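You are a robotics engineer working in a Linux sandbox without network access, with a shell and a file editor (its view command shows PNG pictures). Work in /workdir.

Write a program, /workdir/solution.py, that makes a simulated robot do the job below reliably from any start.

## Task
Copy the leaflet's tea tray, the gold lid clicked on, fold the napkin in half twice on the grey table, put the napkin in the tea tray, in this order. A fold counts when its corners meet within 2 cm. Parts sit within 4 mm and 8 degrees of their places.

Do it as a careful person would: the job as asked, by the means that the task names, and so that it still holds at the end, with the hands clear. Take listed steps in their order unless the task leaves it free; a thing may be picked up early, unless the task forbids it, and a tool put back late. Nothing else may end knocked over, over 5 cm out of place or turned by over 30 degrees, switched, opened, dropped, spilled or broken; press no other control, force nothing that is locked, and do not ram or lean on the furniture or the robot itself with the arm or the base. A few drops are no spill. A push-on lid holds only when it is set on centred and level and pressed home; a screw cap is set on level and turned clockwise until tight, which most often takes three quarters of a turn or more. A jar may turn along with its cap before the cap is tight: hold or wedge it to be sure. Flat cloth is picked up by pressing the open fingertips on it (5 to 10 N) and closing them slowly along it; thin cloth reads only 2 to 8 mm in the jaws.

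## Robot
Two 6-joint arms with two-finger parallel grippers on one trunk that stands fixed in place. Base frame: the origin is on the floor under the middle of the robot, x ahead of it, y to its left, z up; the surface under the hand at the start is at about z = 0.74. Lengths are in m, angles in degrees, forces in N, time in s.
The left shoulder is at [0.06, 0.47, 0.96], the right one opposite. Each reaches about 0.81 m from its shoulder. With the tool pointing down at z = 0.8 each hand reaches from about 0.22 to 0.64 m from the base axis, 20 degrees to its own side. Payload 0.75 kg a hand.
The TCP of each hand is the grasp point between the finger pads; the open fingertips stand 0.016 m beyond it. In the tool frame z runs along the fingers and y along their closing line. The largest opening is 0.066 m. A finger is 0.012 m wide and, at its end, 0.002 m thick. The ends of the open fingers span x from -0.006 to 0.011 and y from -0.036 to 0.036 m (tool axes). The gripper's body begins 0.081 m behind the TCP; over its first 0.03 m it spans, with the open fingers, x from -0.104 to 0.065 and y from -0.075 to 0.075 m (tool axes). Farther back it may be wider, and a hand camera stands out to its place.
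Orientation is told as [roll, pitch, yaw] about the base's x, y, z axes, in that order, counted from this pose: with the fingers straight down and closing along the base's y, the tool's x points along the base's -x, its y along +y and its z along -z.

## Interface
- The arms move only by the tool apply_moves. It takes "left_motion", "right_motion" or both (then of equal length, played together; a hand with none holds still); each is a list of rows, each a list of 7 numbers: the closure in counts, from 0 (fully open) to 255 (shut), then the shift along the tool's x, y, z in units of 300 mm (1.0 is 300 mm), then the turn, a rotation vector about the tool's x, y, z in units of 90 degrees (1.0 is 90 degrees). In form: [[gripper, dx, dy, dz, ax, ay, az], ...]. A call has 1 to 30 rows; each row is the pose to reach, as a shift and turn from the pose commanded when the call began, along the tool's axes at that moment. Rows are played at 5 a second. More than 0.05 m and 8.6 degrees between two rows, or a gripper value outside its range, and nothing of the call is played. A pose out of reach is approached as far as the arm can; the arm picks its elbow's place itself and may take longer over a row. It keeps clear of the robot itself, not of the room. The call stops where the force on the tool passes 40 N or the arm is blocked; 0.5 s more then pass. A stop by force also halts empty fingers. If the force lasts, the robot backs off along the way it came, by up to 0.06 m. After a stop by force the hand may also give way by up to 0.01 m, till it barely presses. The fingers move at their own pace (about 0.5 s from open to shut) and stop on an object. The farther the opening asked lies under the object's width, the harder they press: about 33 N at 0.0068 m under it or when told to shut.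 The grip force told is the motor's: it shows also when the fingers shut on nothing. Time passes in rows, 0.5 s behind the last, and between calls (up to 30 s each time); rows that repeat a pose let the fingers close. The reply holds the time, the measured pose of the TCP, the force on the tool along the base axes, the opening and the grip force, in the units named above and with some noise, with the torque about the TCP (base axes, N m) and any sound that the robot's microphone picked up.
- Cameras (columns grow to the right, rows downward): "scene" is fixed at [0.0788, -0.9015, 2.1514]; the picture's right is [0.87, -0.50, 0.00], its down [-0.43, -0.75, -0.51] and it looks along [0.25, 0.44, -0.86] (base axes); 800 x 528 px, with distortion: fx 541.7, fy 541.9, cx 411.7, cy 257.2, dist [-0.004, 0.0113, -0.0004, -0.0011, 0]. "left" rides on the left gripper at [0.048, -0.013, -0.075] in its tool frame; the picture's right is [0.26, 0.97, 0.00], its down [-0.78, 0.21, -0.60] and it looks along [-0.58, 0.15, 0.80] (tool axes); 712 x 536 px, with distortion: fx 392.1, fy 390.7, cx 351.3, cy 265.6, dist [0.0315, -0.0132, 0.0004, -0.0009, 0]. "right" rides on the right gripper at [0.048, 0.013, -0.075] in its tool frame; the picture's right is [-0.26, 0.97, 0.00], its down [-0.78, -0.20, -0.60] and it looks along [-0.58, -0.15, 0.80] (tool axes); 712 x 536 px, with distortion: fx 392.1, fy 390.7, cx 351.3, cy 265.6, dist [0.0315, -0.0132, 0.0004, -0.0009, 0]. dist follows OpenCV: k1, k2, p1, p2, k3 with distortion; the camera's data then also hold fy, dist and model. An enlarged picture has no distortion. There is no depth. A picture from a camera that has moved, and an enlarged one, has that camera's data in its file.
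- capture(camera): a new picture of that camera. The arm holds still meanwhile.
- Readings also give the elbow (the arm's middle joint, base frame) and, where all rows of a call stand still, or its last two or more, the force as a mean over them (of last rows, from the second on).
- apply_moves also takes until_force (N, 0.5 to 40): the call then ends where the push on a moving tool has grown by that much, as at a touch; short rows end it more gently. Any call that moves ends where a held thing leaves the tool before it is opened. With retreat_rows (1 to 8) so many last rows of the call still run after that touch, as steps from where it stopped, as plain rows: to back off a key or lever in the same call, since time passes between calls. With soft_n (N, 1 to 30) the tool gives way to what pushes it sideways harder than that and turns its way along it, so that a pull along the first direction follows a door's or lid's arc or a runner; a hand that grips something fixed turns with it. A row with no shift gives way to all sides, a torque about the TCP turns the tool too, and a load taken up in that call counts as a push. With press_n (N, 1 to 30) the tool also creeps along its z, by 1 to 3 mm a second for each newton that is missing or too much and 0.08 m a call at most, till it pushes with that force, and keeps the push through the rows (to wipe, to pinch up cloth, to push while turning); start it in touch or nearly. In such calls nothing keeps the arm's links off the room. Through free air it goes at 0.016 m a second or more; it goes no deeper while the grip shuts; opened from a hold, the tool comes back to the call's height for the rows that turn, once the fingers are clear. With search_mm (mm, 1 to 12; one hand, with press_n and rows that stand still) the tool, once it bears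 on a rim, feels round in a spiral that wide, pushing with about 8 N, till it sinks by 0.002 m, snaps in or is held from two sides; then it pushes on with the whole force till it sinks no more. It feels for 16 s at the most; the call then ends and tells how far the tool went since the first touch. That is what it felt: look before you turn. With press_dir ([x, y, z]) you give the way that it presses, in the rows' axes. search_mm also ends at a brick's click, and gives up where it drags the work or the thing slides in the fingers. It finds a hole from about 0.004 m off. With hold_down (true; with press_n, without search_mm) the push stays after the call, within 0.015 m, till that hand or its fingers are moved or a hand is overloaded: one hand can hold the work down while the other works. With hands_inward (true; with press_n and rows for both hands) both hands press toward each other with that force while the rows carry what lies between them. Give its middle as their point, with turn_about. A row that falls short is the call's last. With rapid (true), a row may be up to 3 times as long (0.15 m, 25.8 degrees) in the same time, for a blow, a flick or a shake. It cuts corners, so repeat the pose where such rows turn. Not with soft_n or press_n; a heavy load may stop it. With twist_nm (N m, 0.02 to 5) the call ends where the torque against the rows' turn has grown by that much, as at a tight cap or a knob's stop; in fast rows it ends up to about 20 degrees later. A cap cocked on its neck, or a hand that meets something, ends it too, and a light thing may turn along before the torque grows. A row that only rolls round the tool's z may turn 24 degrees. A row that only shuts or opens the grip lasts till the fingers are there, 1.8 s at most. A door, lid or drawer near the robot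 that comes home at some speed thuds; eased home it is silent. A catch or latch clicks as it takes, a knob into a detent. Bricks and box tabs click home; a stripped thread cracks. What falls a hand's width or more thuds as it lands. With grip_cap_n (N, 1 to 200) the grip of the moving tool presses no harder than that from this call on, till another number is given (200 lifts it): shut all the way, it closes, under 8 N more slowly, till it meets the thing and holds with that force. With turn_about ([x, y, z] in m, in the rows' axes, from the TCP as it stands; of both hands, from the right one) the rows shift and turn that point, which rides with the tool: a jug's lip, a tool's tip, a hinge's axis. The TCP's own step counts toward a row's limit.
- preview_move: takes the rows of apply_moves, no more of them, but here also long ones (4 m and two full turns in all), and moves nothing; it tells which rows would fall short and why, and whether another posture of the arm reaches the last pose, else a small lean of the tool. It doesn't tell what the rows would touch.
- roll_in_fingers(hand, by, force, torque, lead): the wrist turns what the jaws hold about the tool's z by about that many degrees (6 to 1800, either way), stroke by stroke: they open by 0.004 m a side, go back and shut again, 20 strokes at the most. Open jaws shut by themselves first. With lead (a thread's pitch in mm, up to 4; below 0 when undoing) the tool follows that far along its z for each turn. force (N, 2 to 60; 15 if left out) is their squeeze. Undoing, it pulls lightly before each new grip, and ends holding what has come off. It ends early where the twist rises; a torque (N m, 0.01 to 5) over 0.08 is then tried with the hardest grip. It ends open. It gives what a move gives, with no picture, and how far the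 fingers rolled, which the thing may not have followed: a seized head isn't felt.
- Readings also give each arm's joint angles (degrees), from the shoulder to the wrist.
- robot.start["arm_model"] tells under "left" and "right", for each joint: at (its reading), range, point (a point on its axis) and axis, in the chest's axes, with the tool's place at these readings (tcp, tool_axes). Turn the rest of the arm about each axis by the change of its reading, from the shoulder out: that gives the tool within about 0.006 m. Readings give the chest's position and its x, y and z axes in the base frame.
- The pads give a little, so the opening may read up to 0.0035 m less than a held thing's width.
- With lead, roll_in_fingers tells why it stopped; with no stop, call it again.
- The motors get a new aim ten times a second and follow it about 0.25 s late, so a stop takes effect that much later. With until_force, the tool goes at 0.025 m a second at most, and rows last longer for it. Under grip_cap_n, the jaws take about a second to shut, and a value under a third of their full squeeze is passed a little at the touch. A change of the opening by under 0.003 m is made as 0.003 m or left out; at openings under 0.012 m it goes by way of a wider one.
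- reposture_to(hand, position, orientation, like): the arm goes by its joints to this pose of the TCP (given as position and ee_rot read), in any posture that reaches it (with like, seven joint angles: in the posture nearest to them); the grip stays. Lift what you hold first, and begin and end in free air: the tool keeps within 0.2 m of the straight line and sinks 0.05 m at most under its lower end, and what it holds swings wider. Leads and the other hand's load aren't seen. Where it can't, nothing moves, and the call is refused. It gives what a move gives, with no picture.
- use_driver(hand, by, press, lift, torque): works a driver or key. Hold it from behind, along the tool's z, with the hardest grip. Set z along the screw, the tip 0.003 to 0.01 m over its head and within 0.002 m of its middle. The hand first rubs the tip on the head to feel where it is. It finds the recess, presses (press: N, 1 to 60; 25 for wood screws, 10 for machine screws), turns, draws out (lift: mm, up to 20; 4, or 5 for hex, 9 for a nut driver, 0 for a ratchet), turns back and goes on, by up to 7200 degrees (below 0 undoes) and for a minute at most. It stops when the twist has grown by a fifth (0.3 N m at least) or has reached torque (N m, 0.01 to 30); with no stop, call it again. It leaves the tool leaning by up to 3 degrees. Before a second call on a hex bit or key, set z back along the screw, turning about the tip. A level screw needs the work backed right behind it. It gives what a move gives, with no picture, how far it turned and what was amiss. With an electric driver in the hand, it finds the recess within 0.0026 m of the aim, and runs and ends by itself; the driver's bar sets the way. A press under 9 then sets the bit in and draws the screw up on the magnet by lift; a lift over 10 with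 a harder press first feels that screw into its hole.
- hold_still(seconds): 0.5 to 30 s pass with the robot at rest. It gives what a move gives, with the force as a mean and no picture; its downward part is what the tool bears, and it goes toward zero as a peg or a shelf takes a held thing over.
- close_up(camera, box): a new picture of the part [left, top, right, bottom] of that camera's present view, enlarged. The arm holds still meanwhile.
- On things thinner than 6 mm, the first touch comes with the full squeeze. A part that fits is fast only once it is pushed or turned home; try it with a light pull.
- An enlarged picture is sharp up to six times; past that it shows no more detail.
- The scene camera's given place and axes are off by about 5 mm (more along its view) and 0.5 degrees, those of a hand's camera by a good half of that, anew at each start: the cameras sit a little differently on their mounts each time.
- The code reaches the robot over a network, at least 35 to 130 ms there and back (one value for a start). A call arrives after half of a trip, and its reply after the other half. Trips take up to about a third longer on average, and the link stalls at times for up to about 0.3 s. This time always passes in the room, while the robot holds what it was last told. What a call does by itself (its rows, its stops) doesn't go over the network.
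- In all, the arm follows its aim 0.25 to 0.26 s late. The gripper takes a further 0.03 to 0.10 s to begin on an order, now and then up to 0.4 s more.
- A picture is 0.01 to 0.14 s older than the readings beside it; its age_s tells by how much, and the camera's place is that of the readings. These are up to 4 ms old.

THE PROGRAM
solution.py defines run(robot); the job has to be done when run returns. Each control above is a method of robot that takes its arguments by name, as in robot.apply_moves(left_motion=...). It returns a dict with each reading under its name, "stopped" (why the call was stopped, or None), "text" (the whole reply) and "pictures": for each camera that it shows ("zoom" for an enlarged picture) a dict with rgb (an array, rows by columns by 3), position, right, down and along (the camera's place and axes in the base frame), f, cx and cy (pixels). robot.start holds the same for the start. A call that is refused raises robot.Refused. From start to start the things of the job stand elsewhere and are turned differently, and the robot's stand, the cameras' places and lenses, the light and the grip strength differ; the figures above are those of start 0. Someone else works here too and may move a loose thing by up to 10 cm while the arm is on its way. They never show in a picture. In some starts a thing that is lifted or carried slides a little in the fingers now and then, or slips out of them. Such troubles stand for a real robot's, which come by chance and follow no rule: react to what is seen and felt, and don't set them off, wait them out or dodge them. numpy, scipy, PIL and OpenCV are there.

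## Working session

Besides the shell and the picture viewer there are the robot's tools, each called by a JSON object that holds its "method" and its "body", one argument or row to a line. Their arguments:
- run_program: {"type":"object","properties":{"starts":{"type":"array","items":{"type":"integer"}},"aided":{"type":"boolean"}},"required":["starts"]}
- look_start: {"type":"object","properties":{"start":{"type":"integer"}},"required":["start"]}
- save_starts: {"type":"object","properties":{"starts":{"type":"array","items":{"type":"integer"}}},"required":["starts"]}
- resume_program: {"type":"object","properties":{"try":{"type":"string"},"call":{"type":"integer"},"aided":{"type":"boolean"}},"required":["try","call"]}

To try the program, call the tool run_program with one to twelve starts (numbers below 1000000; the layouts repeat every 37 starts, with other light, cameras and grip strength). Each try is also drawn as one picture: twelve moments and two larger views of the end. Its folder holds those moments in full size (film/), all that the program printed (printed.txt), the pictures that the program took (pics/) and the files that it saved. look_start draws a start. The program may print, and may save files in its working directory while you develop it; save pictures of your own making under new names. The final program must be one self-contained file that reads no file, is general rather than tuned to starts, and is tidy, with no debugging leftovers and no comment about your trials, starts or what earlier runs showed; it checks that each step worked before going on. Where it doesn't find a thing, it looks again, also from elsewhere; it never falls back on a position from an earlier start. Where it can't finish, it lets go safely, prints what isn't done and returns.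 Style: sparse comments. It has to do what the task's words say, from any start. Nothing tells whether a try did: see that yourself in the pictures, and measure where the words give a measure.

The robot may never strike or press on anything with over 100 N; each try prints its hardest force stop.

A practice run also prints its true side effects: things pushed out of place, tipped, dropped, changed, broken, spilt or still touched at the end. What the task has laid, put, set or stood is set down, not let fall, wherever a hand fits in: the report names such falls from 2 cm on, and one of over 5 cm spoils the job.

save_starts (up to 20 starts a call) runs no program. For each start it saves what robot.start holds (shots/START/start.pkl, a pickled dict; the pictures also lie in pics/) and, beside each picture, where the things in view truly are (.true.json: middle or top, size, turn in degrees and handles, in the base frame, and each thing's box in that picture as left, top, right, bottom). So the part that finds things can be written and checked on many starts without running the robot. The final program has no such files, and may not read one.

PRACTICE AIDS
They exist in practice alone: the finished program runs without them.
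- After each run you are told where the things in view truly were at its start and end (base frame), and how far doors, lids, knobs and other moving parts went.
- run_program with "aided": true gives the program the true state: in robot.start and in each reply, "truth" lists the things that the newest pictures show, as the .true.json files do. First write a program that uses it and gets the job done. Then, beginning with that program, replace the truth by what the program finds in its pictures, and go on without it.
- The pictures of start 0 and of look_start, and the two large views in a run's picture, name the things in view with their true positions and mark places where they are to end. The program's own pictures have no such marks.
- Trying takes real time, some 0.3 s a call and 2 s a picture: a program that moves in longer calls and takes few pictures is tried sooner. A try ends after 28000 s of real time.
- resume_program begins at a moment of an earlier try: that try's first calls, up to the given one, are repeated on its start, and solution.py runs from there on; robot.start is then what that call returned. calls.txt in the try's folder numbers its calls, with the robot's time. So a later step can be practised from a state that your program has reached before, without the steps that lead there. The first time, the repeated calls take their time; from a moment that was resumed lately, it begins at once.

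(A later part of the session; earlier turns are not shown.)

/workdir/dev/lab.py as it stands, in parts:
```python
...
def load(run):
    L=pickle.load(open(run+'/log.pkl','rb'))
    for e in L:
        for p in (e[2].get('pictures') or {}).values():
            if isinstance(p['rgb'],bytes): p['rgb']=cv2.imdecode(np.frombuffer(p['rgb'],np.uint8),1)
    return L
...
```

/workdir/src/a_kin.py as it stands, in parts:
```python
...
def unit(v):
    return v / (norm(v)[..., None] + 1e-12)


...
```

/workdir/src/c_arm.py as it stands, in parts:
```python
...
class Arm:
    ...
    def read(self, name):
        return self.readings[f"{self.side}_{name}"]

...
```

```bash
cd /workdir; for r in runs/023*; do echo == $r; grep -E "VARIANT|GAPS|STOPPED|PINCH|Error|Trouble" $r/log.txt | awk '/VARIANT/{print} /FOLD 1/{f=1} f' | cut -d' ' -f3- | sed 's/, /,/g; s/the commanded.*//' | cut -c1-130; done; python dev/pk.py dev/n025.jpg 6 330 - 023_{12,49,86,123,160,197,234,271}:1-200:z
```

```text
== runs/023_start12
VARIANT F 14 lean 0 in 0.026 nin 0.012 step 0.01 slack 0.03 depth 0.028 lift 0.055
FOLD 1 GAPS [[7,-10,1],[-1,-10,0],[-1,-344,0],[-9,-344,-1]] open 0.54 top 0.756
PINCH right off [-0.1 -0.8  3.2] roll -0.2 op 0.0064 [-1.1,-2.9,12.6]
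PINCH left off [-1.3 -2.2 -0.8] roll -0.3 op 0.0107 [1.7,-3.6,18.2]
  pinched GAPS [[13,-20,0],[2,-8,1],[5,-298,0],[-6,-286,1]] open 0.45 top 0.765
2 half GAPS [[20,-29,0],[3,-8,1],[10,-287,0],[-7,-266,1]] open 0.44 top 0.803
2 hang GAPS [[79,27,24],[99,41,5],[-25,-27,0],[-5,-13,-19]] open 0.1 top 0.92
2 laid GAPS [[106,-54,-1],[97,-2,0],[3,-49,-2],[-6,3,-1]] open 0.29 top 0.775
FOLD 2 GAPS [[106,-61,0],[98,-3,0],[0,-47,-1],[-8,11,-1]] open 0.32 top 0.769
PINCH right off [ 4.2 13.8  0.4] roll -0.5 op 0.0017 [-3.3,-6.3,11.7]
  pinched GAPS [[108,-72,-12],[98,-10,0],[3,-40,-13],[-7,22,-1]] open 0.31 top 0.769
3 half GAPS [[90,-83,-10],[99,-12,0],[3,-39,-11],[12,32,-1]] open 0.29 top 0.808
3 rim GAPS [[61,-92,-11],[101,-32,0],[-11,-30,-11],[29,30,0]] open 0.3 top 0.814
3 laid GAPS [[50,-96,-9],[92,-61,0],[-7,-2,-11],[35,33,-2]] open 0.33 top 0.78
END GAPS [[50,-95,-10],[92,-61,0],[-7,-2,-11],[35,32,-1]] open 0.33 top 0.779
== runs/023_start123
VARIANT F 14 lean 0 in 0.026 nin 0.012 step 0.01 slack 0.045 depth 0.04 lift 0.055
FOLD 1 GAPS [[6,-8,1],[2,-8,1],[0,-344,0],[-4,-344,0]] open 0.54 top 0.756
PINCH right off [1.7 2.8 3.7] roll 0.0 op 0.0046 [-1.0,-4.0,13.3]
PINCH left off [-0.4 -0.7 -0.8] roll -0.1 op 0.0111 [0.4,0.5,16.5]
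  pinched GAPS [[9,-13,1],[6,-4,1],[7,-298,0],[4,-289,0]] open 0.44 top 0.767
2 half GAPS [[7,-14,1],[17,6,0],[17,-289,0],[27,-269,-1]] open 0.44 top 0.802
2 hang GAPS [[45,5,5],[117,56,25],[-27,-58,0],[45,-7,20]] open 0.1 top 0.92
2 laid GAPS [[90,-44,0],[131,3,1],[1,-87,-1],[42,-40,0]] open 0.3 top 0.783
FOLD 2 GAPS [[88,-46,0],[131,4,1],[8,-88,-1],[51,-38,0]] open 0.34 top 0.767
PINCH right off [ 6.  22.5  1.2] roll -0.5 op 0.0038 [-2.4,-5.8,10.9]
  pinched GAPS [[90,-43,0],[131,8,0],[11,-88,0],[52,-37,0]] open 0.32 top 0.774
3 half GAPS [[94,-60,1],[131,13,1],[15,-88,-1],[52,-15,-1]] open 0.31 top 0.806
3 rim GAPS [[45,-84,1],[131,-21,1],[-5,-89,-1],[81,-26,-1]] open 0.3 top 0.811
3 laid GAPS [[42,-81,-23],[86,-84,21],[32,-20,-25],[76,-23,19]] open 0.34 top 0.781
END GAPS [[43,-80,-23],[86,-84,21],[32,-20,-25],[75,-24,19]] open 0.35 top 0.782
== runs/023_start160
VARIANT F 9 lean 6 in 0.042 nin 0.012 step 0.0052 slack 0.03 depth 0.028 lift 0.055
FOLD 1 GAPS [[4,-8,1],[2,-7,1],[-3,-345,0],[-5,-344,0]] open 0.54 top 0.757
PINCH right off [3.3 1.2 3.4] roll 0.3 op 0.0054 [-0.1,-1.6,12.6]
PINCH left off [-0.2 -0.7  0.1] roll 0.3 op 0.0104 [0.7,-0.5,13.3]
  pinched GAPS [[5,-17,1],[0,-6,1],[2,-299,0],[-3,-288,0]] open 0.44 top 0.766
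2 half GAPS [[8,-21,1],[-1,-4,1],[5,-289,0],[-4,-272,0]] open 0.41 top 0.806
2 hang GAPS [[87,34,34],[118,46,7],[-34,-56,0],[-3,-44,-27]] open 0.15 top 0.925
2 laid GAPS [[107,-65,-11],[126,5,0],[-30,-63,-12],[-11,7,-1]] open 0.3 top 0.782
FOLD 2 GAPS [[101,-72,-11],[129,1,0],[-40,-58,-12],[-12,15,-1]] open 0.34 top 0.779
PINCH right off [ 6.4 16.7  1.1] roll -0.0 op 0.0025 [-3.4,-7.3,10.7]
  pinched GAPS [[92,-79,-9],[132,-5,0],[-49,-57,-10],[-9,17,-1]] open 0.32 top 0.779
3 half GAPS [[99,-111,-9],[137,-22,0],[-53,-57,-9],[-15,32,0]] open 0.32 top 0.821
3 rim GAPS [[82,-129,-4],[138,-61,0],[-67,-33,-10],[-11,35,-6]] open 0.33 top 0.827
3 laid GAPS [[91,-155,-22],[220,-129,-22],[-136,13,0],[-7,39,0]] open 0.37 top 0.79
END GAPS [[93,-155,-23],[221,-130,-22],[-136,15,-1],[-8,40,0]] open 0.4 top 0.784
== runs/023_start197
VARIANT F 14 lean 0 in 0.034 nin 0.012 step 0.01 slack 0.03 depth 0.028 lift 0.055
FOLD 1 GAPS [[6,-9,1],[1,-9,0],[-4,-344,0],[-9,-344,-1]] open 0.54 top 0.756
PINCH right off [ 1.6 -0.2  3.4] roll -0.3 op 0.0047 [-2.4,-5.3,14.1]
PINCH left off [-1.1 -0.9 -0.4] roll -0.0 op 0.0112 [2.8,-2.5,17.0]
  pinched GAPS [[10,-17,0],[4,-5,1],[2,-298,0],[-4,-286,1]] open 0.45 top 0.764
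2 half GAPS [[15,-20,0],[6,-7,1],[2,-286,0],[-7,-273,1]] open 0.43 top 0.803
2 hang GAPS [[90,38,27],[98,18,8],[-15,-21,0],[-7,-41,-19]] open 0.1 top 0.922
2 laid GAPS [[103,-52,1],[87,9,0],[6,-48,0],[-10,13,-1]] open 0.3 top 0.777
FOLD 2 GAPS [[109,-64,0],[87,9,0],[8,-48,0],[-14,25,0]] open 0.33 top 0.77
PINCH right off [ 3.6 16.   0.5] roll -0.4 op 0.0019 [-2.9,-6.1,10.2]
  pinched GAPS [[112,-67,0],[88,5,0],[8,-45,0],[-16,27,0]] open 0.32 top 0.769
3 half GAPS [[114,-94,-2],[88,4,0],[7,-44,-2],[-19,54,0]] open 0.31 top 0.809
3 rim GAPS [[93,-112,-8],[96,-27,0],[-9,-26,-12],[-6,59,-4]] open 0.32 top 0.814
3 laid GAPS [[84,-115,-16],[87,-52,-10],[-4,0,-7],[-1,63,-1]] open 0.35 top 0.778
END GAPS [[85,-116,-16],[87,-52,-10],[-4,-1,-7],[-2,63,-1]] open 0.35 top 0.775
== runs/023_start234
VARIANT F 9 lean 6 in 0.034 nin 0.018 step 0.0052 slack 0.03 depth 0.04 lift 0.04
FOLD 1 GAPS [[9,-10,1],[1,-9,0],[0,-344,0],[-8,-343,-1]] open 0.54 top 0.756
PINCH right off [1.6 1.4 3.2] roll 0.0 op 0.0058 [0.3,1.0,13.1]
PINCH left off [-0.8 -0.2  0.5] roll 0.1 op 0.011 [-1.1,0.6,13.3]
  pinched GAPS [[11,-18,0],[3,-6,1],[0,-299,0],[-8,-287,1]] open 0.45 top 0.768
2 half GAPS [[18,-25,0],[7,-7,1],[5,-289,0],[-6,-271,1]] open 0.44 top 0.803
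2 hang GAPS [[78,13,26],[109,33,4],[-34,-57,0],[-3,-37,-22]] open 0.12 top 0.921
2 laid GAPS [[118,-61,1],[100,21,0],[6,-66,0],[-12,16,-1]] open 0.29 top 0.776
FOLD 2 GAPS [[119,-66,1],[100,21,0],[6,-66,0],[-13,21,-1]] open 0.32 top 0.768
PINCH right off [ 4.8 22.2  0.7] roll -0.3 op 0.0036 [-2.8,-7.7,10.9]
  pinched GAPS [[122,-69,0],[102,21,0],[4,-66,0],[-16,24,0]] open 0.29 top 0.777
3 half GAPS [[121,-81,0],[110,8,1],[-5,-63,-1],[-16,26,0]] open 0.28 top 0.806
3 rim GAPS [[110,-93,0],[107,-5,0],[-12,-60,0],[-15,28,0]] open 0.28 top 0.811
3 laid GAPS [[99,-103,0],[90,-59,0],[-5,-10,0],[-14,34,0]] open 0.3 top 0.783
END GAPS [[101,-102,0],[90,-60,0],[-5,-9,0],[-16,33,0]] open 0.32 top 0.775
== runs/023_start271
VARIANT F 14 lean 6 in 0.026 nin 0.018 step 0.01 slack 0.045 depth 0.04 lift 0.04
FOLD 1 GAPS [[8,-7,1],[5,-7,1],[-5,-344,0],[-8,-344,0]] open 0.54 top 0.757
   call 63 STOPPED stopped in row 5 (left hand): the held thing left the tool; 
PINCH right off [4.4 0.5 3. ] roll 0.0 op 0.0017 [-0.2,-0.5,14.0]
PINCH left off [-0.6 -1.9 -0.7] roll -0.2 op 0.0112 [-2.6,1.9,21.8]
  pinched GAPS [[6,-16,0],[10,-1,0],[-20,-294,0],[-16,-279,0]] open 0.46 top 0.766
2 half GAPS [[16,-25,0],[10,0,0],[-17,-288,0],[-23,-263,0]] open 0.45 top 0.802
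2 hang GAPS [[111,3,26],[161,77,6],[-60,-82,0],[-10,-8,-20]] open 0.15 top 0.92
2 laid GAPS [[151,-65,0],[145,57,0],[-13,-109,0],[-19,13,0]] open 0.33 top 0.777
FOLD 2 GAPS [[156,-70,0],[145,56,0],[-13,-109,0],[-24,17,0]] open 0.35 top 0.775
PINCH right off [ 4.1 20.8  0.1] roll -0.8 op 0.0039 [-3.8,-6.8,11.9]
  pinched GAPS [[173,-84,0],[153,47,0],[-6,-112,0],[-26,19,0]] open 0.33 top 0.776
3 half GAPS [[186,-104,0],[163,30,0],[-2,-113,0],[-25,21,0]] open 0.32 top 0.802
3 rim GAPS [[147,-168,14],[167,-38,0],[-36,-114,0],[-16,16,-14]] open 0.33 top 0.806
3 laid GAPS [[143,-171,6],[142,-128,-9],[-12,-23,-3],[-13,20,-18]] open 0.34 top 0.781
END GAPS [[143,-173,2],[143,-130,-11],[-13,-23,-5],[-13,20,-18]] open 0.35 top 0.778
== runs/023_start49
VARIANT F 9 lean 0 in 0.034 nin 0.018 step 0.0052 slack 0.03 depth 0.028 lift 0.04
FOLD 1 GAPS [[8,-11,1],[0,-11,0],[2,-344,0],[-6,-344,-1]] open 0.55 top 0.757
   call 61 STOPPED stopped in row 9 (left hand): the held thing left the tool; 
PINCH right off [ 3.1  5.6 10.4] roll 0.4 op 0.011 [0.2,-1.3,14.3]
PINCH left off [ 2.5 -0.9  1.6] roll 0.0 op 0.0114 [0.1,0.0,17.3]
  pinched GAPS [[12,-18,0],[3,-6,1],[5,-298,0],[-4,-286,1]] open 0.45 top 0.762
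2 half GAPS [[19,-23,0],[5,-7,1],[13,-294,0],[-1,-278,1]] open 0.44 top 0.8
2 hang GAPS [[81,3,25],[78,44,4],[16,-65,0],[13,-24,-21]] open 0.12 top 0.92
2 laid GAPS [[111,-59,1],[77,2,1],[46,-62,-1],[12,-1,-1]] open 0.3 top 0.775
FOLD 2 GAPS [[114,-70,1],[73,-6,0],[47,-52,0],[6,12,-1]] open 0.33 top 0.758
PINCH right off [ 4.5 15.2  6.7] roll -0.4 op 0.0064 [-2.6,-6.7,13.4]
  pinched GAPS [[114,-74,1],[78,-1,0],[43,-52,0],[7,21,-1]] open 0.33 top 0.761
3 half GAPS [[117,-77,1],[79,-4,0],[42,-50,0],[4,23,-1]] open 0.33 top 0.786
3 rim GAPS [[107,-94,1],[77,-14,0],[36,-55,0],[6,25,-1]] open 0.33 top 0.792
3 laid GAPS [[106,-98,1],[63,-49,0],[47,-21,0],[4,28,-1]] open 0.35 top 0.773
END GAPS [[106,-98,1],[63,-49,0],[47,-21,0],[4,28,-1]] open 0.35 top 0.773
== runs/023_start86
VARIANT F 14 lean 6 in 0.026 nin 0.018 step 0.01 slack 0.03 depth 0.028 lift 0.055
FOLD 1 GAPS [[4,-8,1],[2,-7,1],[-4,-344,0],[-6,-343,0]] open 0.54 top 0.756
   call 61 STOPPED stopped in row 6 (left hand): the held thing left the tool; 
   call 62 STOPPED stopped in row 4 (right hand): the held thing left the tool; 
PINCH right off [4.3 3.6 4.2] roll 0.2 op 0.0024 [0.7,2.5,2.1]
PINCH left off [ 0.6 -2.2  1. ] roll -0.1 op 0.0109 [-1.3,0.7,0.7]
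  pinched GAPS [[7,-14,1],[5,-3,1],[-5,-298,0],[-7,-287,0]] open 0.45 top 0.759
2 half GAPS [[15,-23,0],[5,-4,1],[-4,-287,0],[-14,-268,1]] open 0.45 top 0.803
2 hang GAPS [[65,53,23],[52,25,3],[15,2,0],[2,-26,-20]] open 0.1 top 0.917
2 laid GAPS [[70,-17,2],[50,-12,0],[14,1,1],[-6,6,-1]] open 0.28 top 0.775
FOLD 2 GAPS [[62,-51,1],[53,-27,0],[-2,-10,0],[-11,14,-1]] open 0.31 top 0.766
PINCH right off [ 3.3 12.1  1. ] roll -0.7 op 0.002 [-3.7,-6.9,11.7]
  pinched GAPS [[65,-50,1],[56,-23,0],[-3,-9,0],[-12,18,-1]] open 0.31 top 0.764
3 half GAPS [[70,-64,0],[56,-27,0],[-3,-8,0],[-17,29,0]] open 0.3 top 0.807
3 rim GAPS [[50,-81,0],[47,-40,0],[-5,-7,0],[-8,34,0]] open 0.31 top 0.811
3 laid GAPS [[51,-80,0],[46,-40,0],[-6,-4,0],[-11,36,0]] open 0.33 top 0.774
END GAPS [[51,-81,0],[46,-41,0],[-6,-4,0],[-11,36,0]] open 0.34 top 0.774
48
```

```bash
cd /workdir && cat dev/lab.py | head -60; cat dev/pk.py | head -30
```

```text
import pickle,json,glob,time,sys
import numpy as np, cv2
np.set_printoptions(precision=2,suppress=True,linewidth=200)
def LOG(*a): print(*a)
for f in sorted(glob.glob('/workdir/src/[a-e]_*.py')): exec(compile(open(f).read(),f,'exec'))
NAMES={'small tea cup':CUP,'honey pot':POT,'honey pot lid':POT_LID,'tea caddy':CADDY,'caddy lid':GOLD_LID,'tea strainer':STRAINER}
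def load(run):
    L=pickle.load(open(run+'/log.pkl','rb'))
    for e in L:
        for p in (e[2].get('pictures') or {}).values():
            if isinstance(p['rgb'],bytes): p['rgb']=cv2.imdecode(np.frombuffer(p['rgb'],np.uint8),1)
    return L
def true_things(s):
    T={}
    for c in ('scene','right','left'):
        for t in json.load(open(f'/workdir/shots/{s%37}/pics/000_{c}.true.json'))['things']:
            T[(t['name'],tuple(t.get('centre',[0])) if 'cup' in t['name'] else 0)]=t
    return list(T.values())
def draw(v,pts,im=None,col=(0,0,255)):
    if im is None: im=np.ascontiguousarray(v.rgb[:,:,::-1].astype(np.uint8))
    for u in v.project(pts): cv2.circle(im,(int(u[0]*8),int(u[1]*8)),8,col,-1,cv2.LINE_AA,3)
    return im
def sheet(ims,name,cols=3,w=600):
    ims=[cv2.resize(i,(w,int(w*ims[0].shape[0]/ims[0].shape[1])),interpolation=cv2.INTER_AREA) for i in ims]
    while len(ims)%cols: ims.append(ims[0]*0)
    cv2.imwrite(name,np.vstack([np.hstack(ims[i:i+cols]) for i in range(0,len(ims),cols)]),[1,88])
import sys,pickle,cv2,numpy as np
# pk.py out cols width crop(x0,y0,x1,y1 or -) run:lo-hi[:cam] ...
out,cols,w,crop=sys.argv[1],int(sys.argv[2]),int(sys.argv[3]),sys.argv[4]; ims=[]
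for spec in sys.argv[5:]:
    p=spec.split(':'); L=pickle.load(open('/workdir/runs/%s/log.pkl'%p[0].replace('_','_start'),'rb'))
    ns=[n for r in p[1].split(',') for n in range(int(r.split('-')[0]),int(r.split('-')[-1])+1)]
    for name,kw,d,l in L:
        if d.get('n') in ns and name in('capture','close_up'):
            for c,pic in d['pictures'].items():
                if len(p)>2 and c[0] not in p[2]: continue
                im=cv2.imdecode(np.frombuffer(pic['rgb'],np.uint8),1)[:,:,::-1]
                if crop!='-' and c!='zoom': x0,y0,x1,y1=map(int,crop.split(',')); im=im[y0:y1,x0:x1]
                h=int(w*.75); s=min(w/im.shape[1],h/im.shape[0]); im=cv2.resize(im,None,fx=s,fy=s,interpolation=cv2.INTER_AREA if s<1 else cv2.INTER_CUBIC)
                t=np.zeros((h,w,3),np.uint8); t[:min(h,im.shape[0]),:min(w,im.shape[1])]=im[:h,:w]; cv2.putText(t,'%s %d %s'%(p[0],d['n'],c[0]),(4,14),0,.45,(255,0,0),1); ims.append(t)
while len(ims)%cols: ims.append(np.zeros_like(ims[0]))
cv2.imwrite(out,np.vstack([np.hstack(ims[i:i+cols]) for i in range(0,len(ims),cols)]),[1,90]); print(len(ims))
```

View /workdir/dev/n025.jpg

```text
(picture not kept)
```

```bash
cd /workdir && grep -h "half left\|half right" runs/023_start{49,234,197}/log.txt | cut -c1-60; python dev/pk.py dev/n026.jpg 3 640 100,40,600,415 023_49:62-70:lr 023_234:59-66:lr
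```

```text
[69 135]   half right tips [343.0, 80.0, 782.0] open 0.0029 
[70 135]   half left tips [460.0, 79.0, 784.0] open 0.011 F 
[94 178]   half right tips [410.0, -42.0, 779.0] open 0.0018
[64 122]   half right tips [339.0, 71.0, 781.0] open 0.0024 
[65 122]   half left tips [456.0, 70.0, 785.0] open 0.0106 F
[91 170]   half right tips [413.0, -22.0, 779.0] open 0.0024
[64 129]   half right tips [335.0, 75.0, 782.0] open 0.0025 
[65 129]   half left tips [458.0, 76.0, 787.0] open 0.0109 F
[89 177]   half right tips [409.0, -36.0, 794.0] open 0.0019
6
```

View /workdir/dev/n026.jpg

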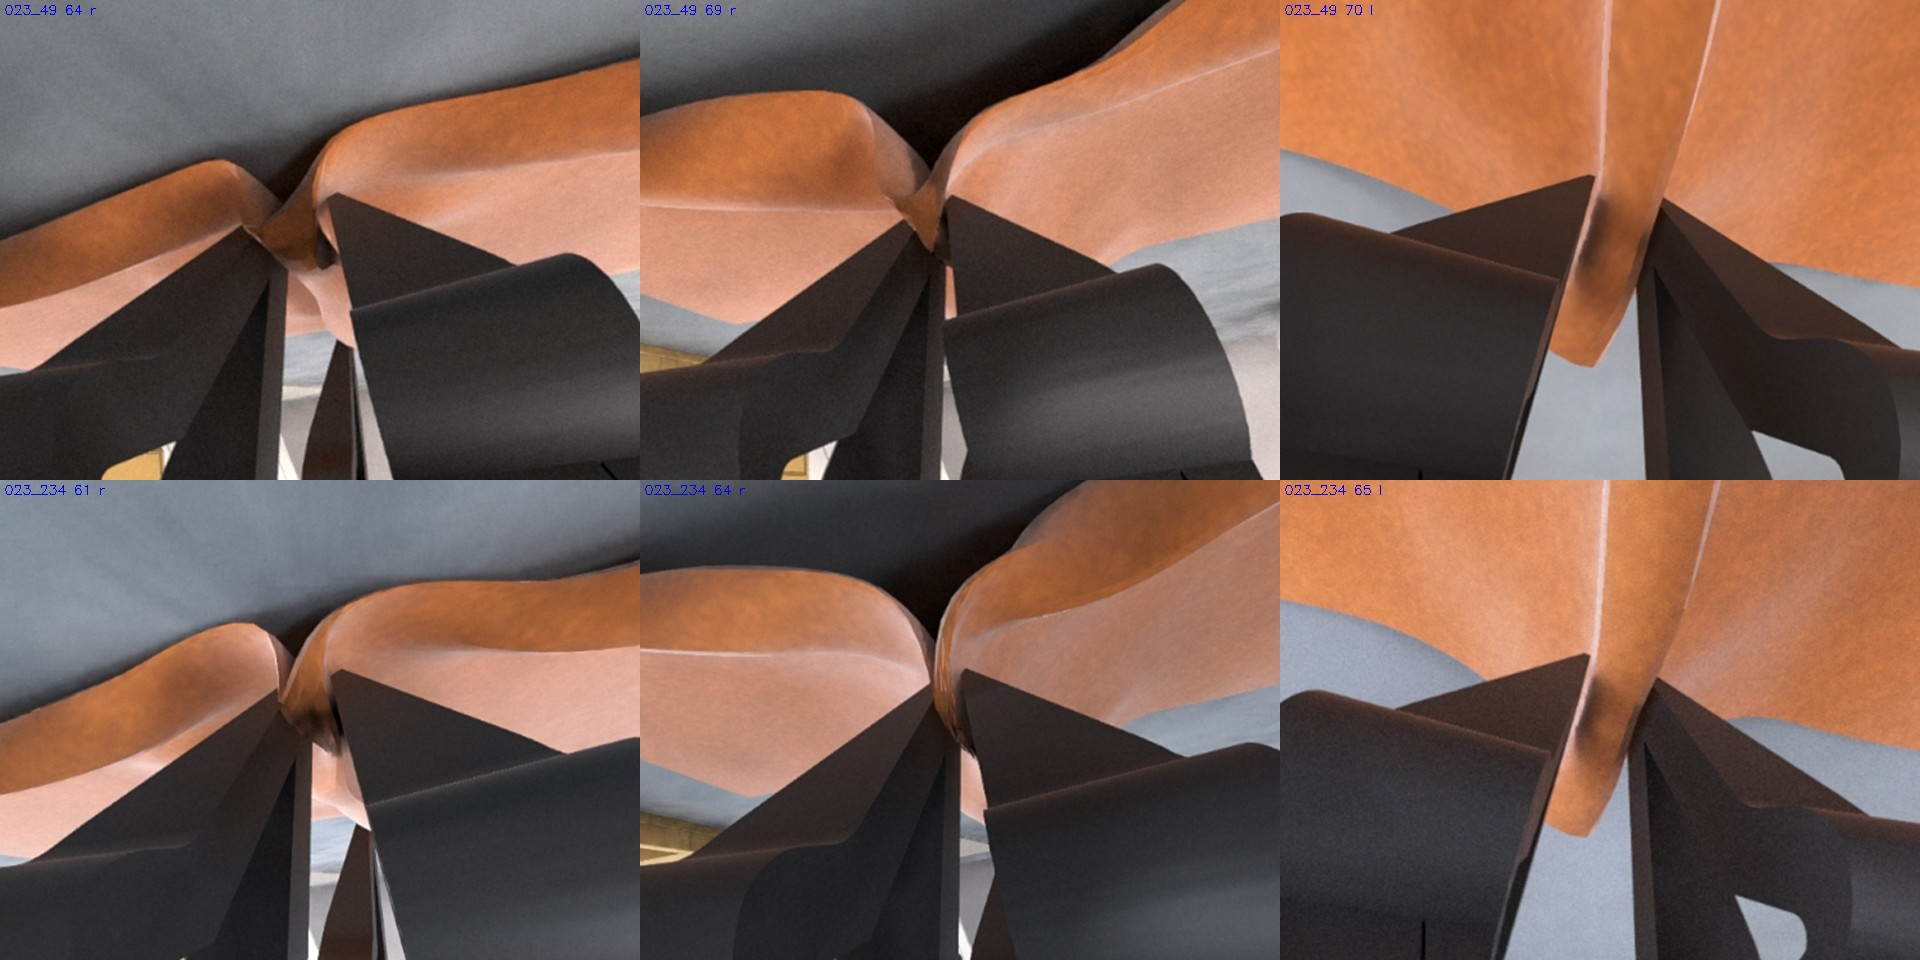

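```bash
cd /workdir && cat > dev/e15.py <<'E'
exec(open('/workdir/dev/lab.py').read())
import json
# shape of the flat napkin from scene pictures, with the true corners as anchors
acc=[]
for s in range(37):
    d=pickle.load(open(f'/workdir/shots/{s}/start.pkl','rb')); p=d['pictures']['scene']
    T=[t for t in json.load(open(f'/workdir/shots/{s}/pics/000_scene.true.json'))['things'] if t['name']=='napkin']
    if not T: continue
    k=np.array(T[0]['own_corners']); A=np.array([p['right'],p['down'],p['along']])
    K=np.array([[p['f'],0,p['cx']],[0,p.get('fy',p['f']),p['cy']],[0,0,1]])
    pr=lambda P:cv2.projectPoints(((P-p['position'])@A.T).reshape(-1,1,3),np.zeros(3),np.zeros(3),K,np.array(p.get('dist',[0]*5),float))[0].reshape(P.shape[:-1]+(2,))
    im=p['rgb'].astype(np.float32); E=[]
    for i in range(4):
        a,b=k[i],k[(i+1)%4]; t=unit(b-a); n=np.array([t[1],-t[0],0]); ss=np.linspace(.03,.97,41); oo=np.arange(-.03,.0301,.0005)
        px=pr(a+ss[:,None,None]*(b-a)+oo[None,:,None]*n).astype(np.float32); c=cv2.remap(im,px,None,cv2.INTER_CUBIC)
        o=c[...,0]-c[...,2]; hi=o[:,:20].mean(1); lo=o[:,-20:].mean(1)
        e=((o-lo[:,None])/(hi-lo)[:,None]).clip(0,1).sum(1)*.0005-.03; ok=(hi>50)&(lo<25)&(c[:,-20:].mean((1,2))>70)&(o[:,:20].std(1)<8)
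        e[~ok]=np.nan
        if ok.sum()>38: e-=np.polyval(np.polyfit(ss[ok],e[ok],1),ss); E.append(e*1000)
        else: E.append(e*np.nan)
    acc.append(E)
acc=np.array(acc)
for i,nm in enumerate(['near (left->right), + = outward','right (near->far)','far (right->left)','left (far->near)']): print(nm,np.isfinite(acc[:,i,20]).sum()); print(np.nanmedian(acc[:,i],0)[::2].round(1))
E
python dev/e15.py 2>&1 | grep -v Warn
```

```text
near (left->right), + = outward 12
[ 7.4  6.1  4.4  1.9 -0.6 -2.9 -4.2 -4.7 -3.9 -3.1 -2.1 -1.6 -1.9 -2.3 -2.  -1.6 -0.1  1.9  3.7  4.7  4.6]
right (near->far) 5
[-0.6 -1.1 -2.  -2.3 -2.8 -1.2 -0.5  0.8  2.5  4.8  4.7  4.   3.2  1.4 -0.2 -1.4 -2.  -1.8 -1.7 -1.8 -2. ]
far (right->left) 12
[-2.3 -1.7 -1.5 -1.9 -2.3 -2.2 -1.2  0.7  2.9  4.4  5.3  5.1  4.   2.   0.5 -0.5 -1.7 -2.1 -2.3 -3.3 -4. ]
left (far->near) 14
[ 6.4  4.8  2.7  0.4 -1.6 -2.7 -3.1 -2.9 -2.3 -1.3 -0.5 -0.5 -0.6 -1.3 -1.4 -1.3 -0.6  0.3  1.7  2.9  4.4]
```

```bash
cd /workdir; ls; ls dev src runs | head -120; wc -l src/*.py dev/util.py dev/t_q.py dev/rec.py
```

```text
dev
pics
runs
shots
solution.py
src
start0
dev:
base0.py
cl.py
cloth0.py
data.py
e1.py
e10.py
e11.py
e12.py
e13.py
e14.py
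e15.py
e2.pkl
e2.py
e3.py
e4.pkl
e4.py
e5.py
e6.pkl
e6.py
e7.py
e8.py
e9.pkl
e9.py
fg.py
fg2.py
fg3.py
fit0.pkl
fit0.py
fr.py
fr2.py
fr3.py
kin.py
lab.py
leaf.py
m.jpg
m1.jpg
m1.py
m2.jpg
m2.py
m3.jpg
mk.sh
mock.py
mont.py
n001.jpg
n002.jpg
n003.jpg
n004.jpg
n005.jpg
n006.jpg
n007.jpg
n008.jpg
n009.jpg
n010.jpg
n011.jpg
n012.jpg
n013.jpg
n014.jpg
n015.jpg
n016.jpg
n017.jpg
n018.jpg
n019.jpg
n020.jpg
n021.jpg
n022.jpg
n023.jpg
n024.jpg
n025.jpg
n026.jpg
ov0.jpg
ov1.jpg
ov2.jpg
ov3.jpg
ov4.jpg
ov5.jpg
ov6.jpg
overview.py
overview.txt
pk.py
prof.py
q.py
rec.py
stats.py
t_cl.py
t_ctl.py
t_data.py
t_e.py
t_fold.py
t_m.py
t_m1.py
t_mid.py
t_n.py
t_p.py
t_pinch.py
t_q.py
t_tray.py
t_u.py
t_z.py
tx.py
util.py
v0.py

runs:
002_start1
004_start1
005_start1
006_start12
006_start3
007_start16
007_start27
008_start1
008_start27
009_start12
009_start15
009_start16
009_start18
009_start2
009_start26
009_start7
  111 src/a_kin.py
  380 src/b_see.py
  188 src/c_arm.py
  415 src/d_job.py
   82 src/e_cloth.py
  147 dev/util.py
  114 dev/t_q.py
   35 dev/rec.py
 1472 total
```

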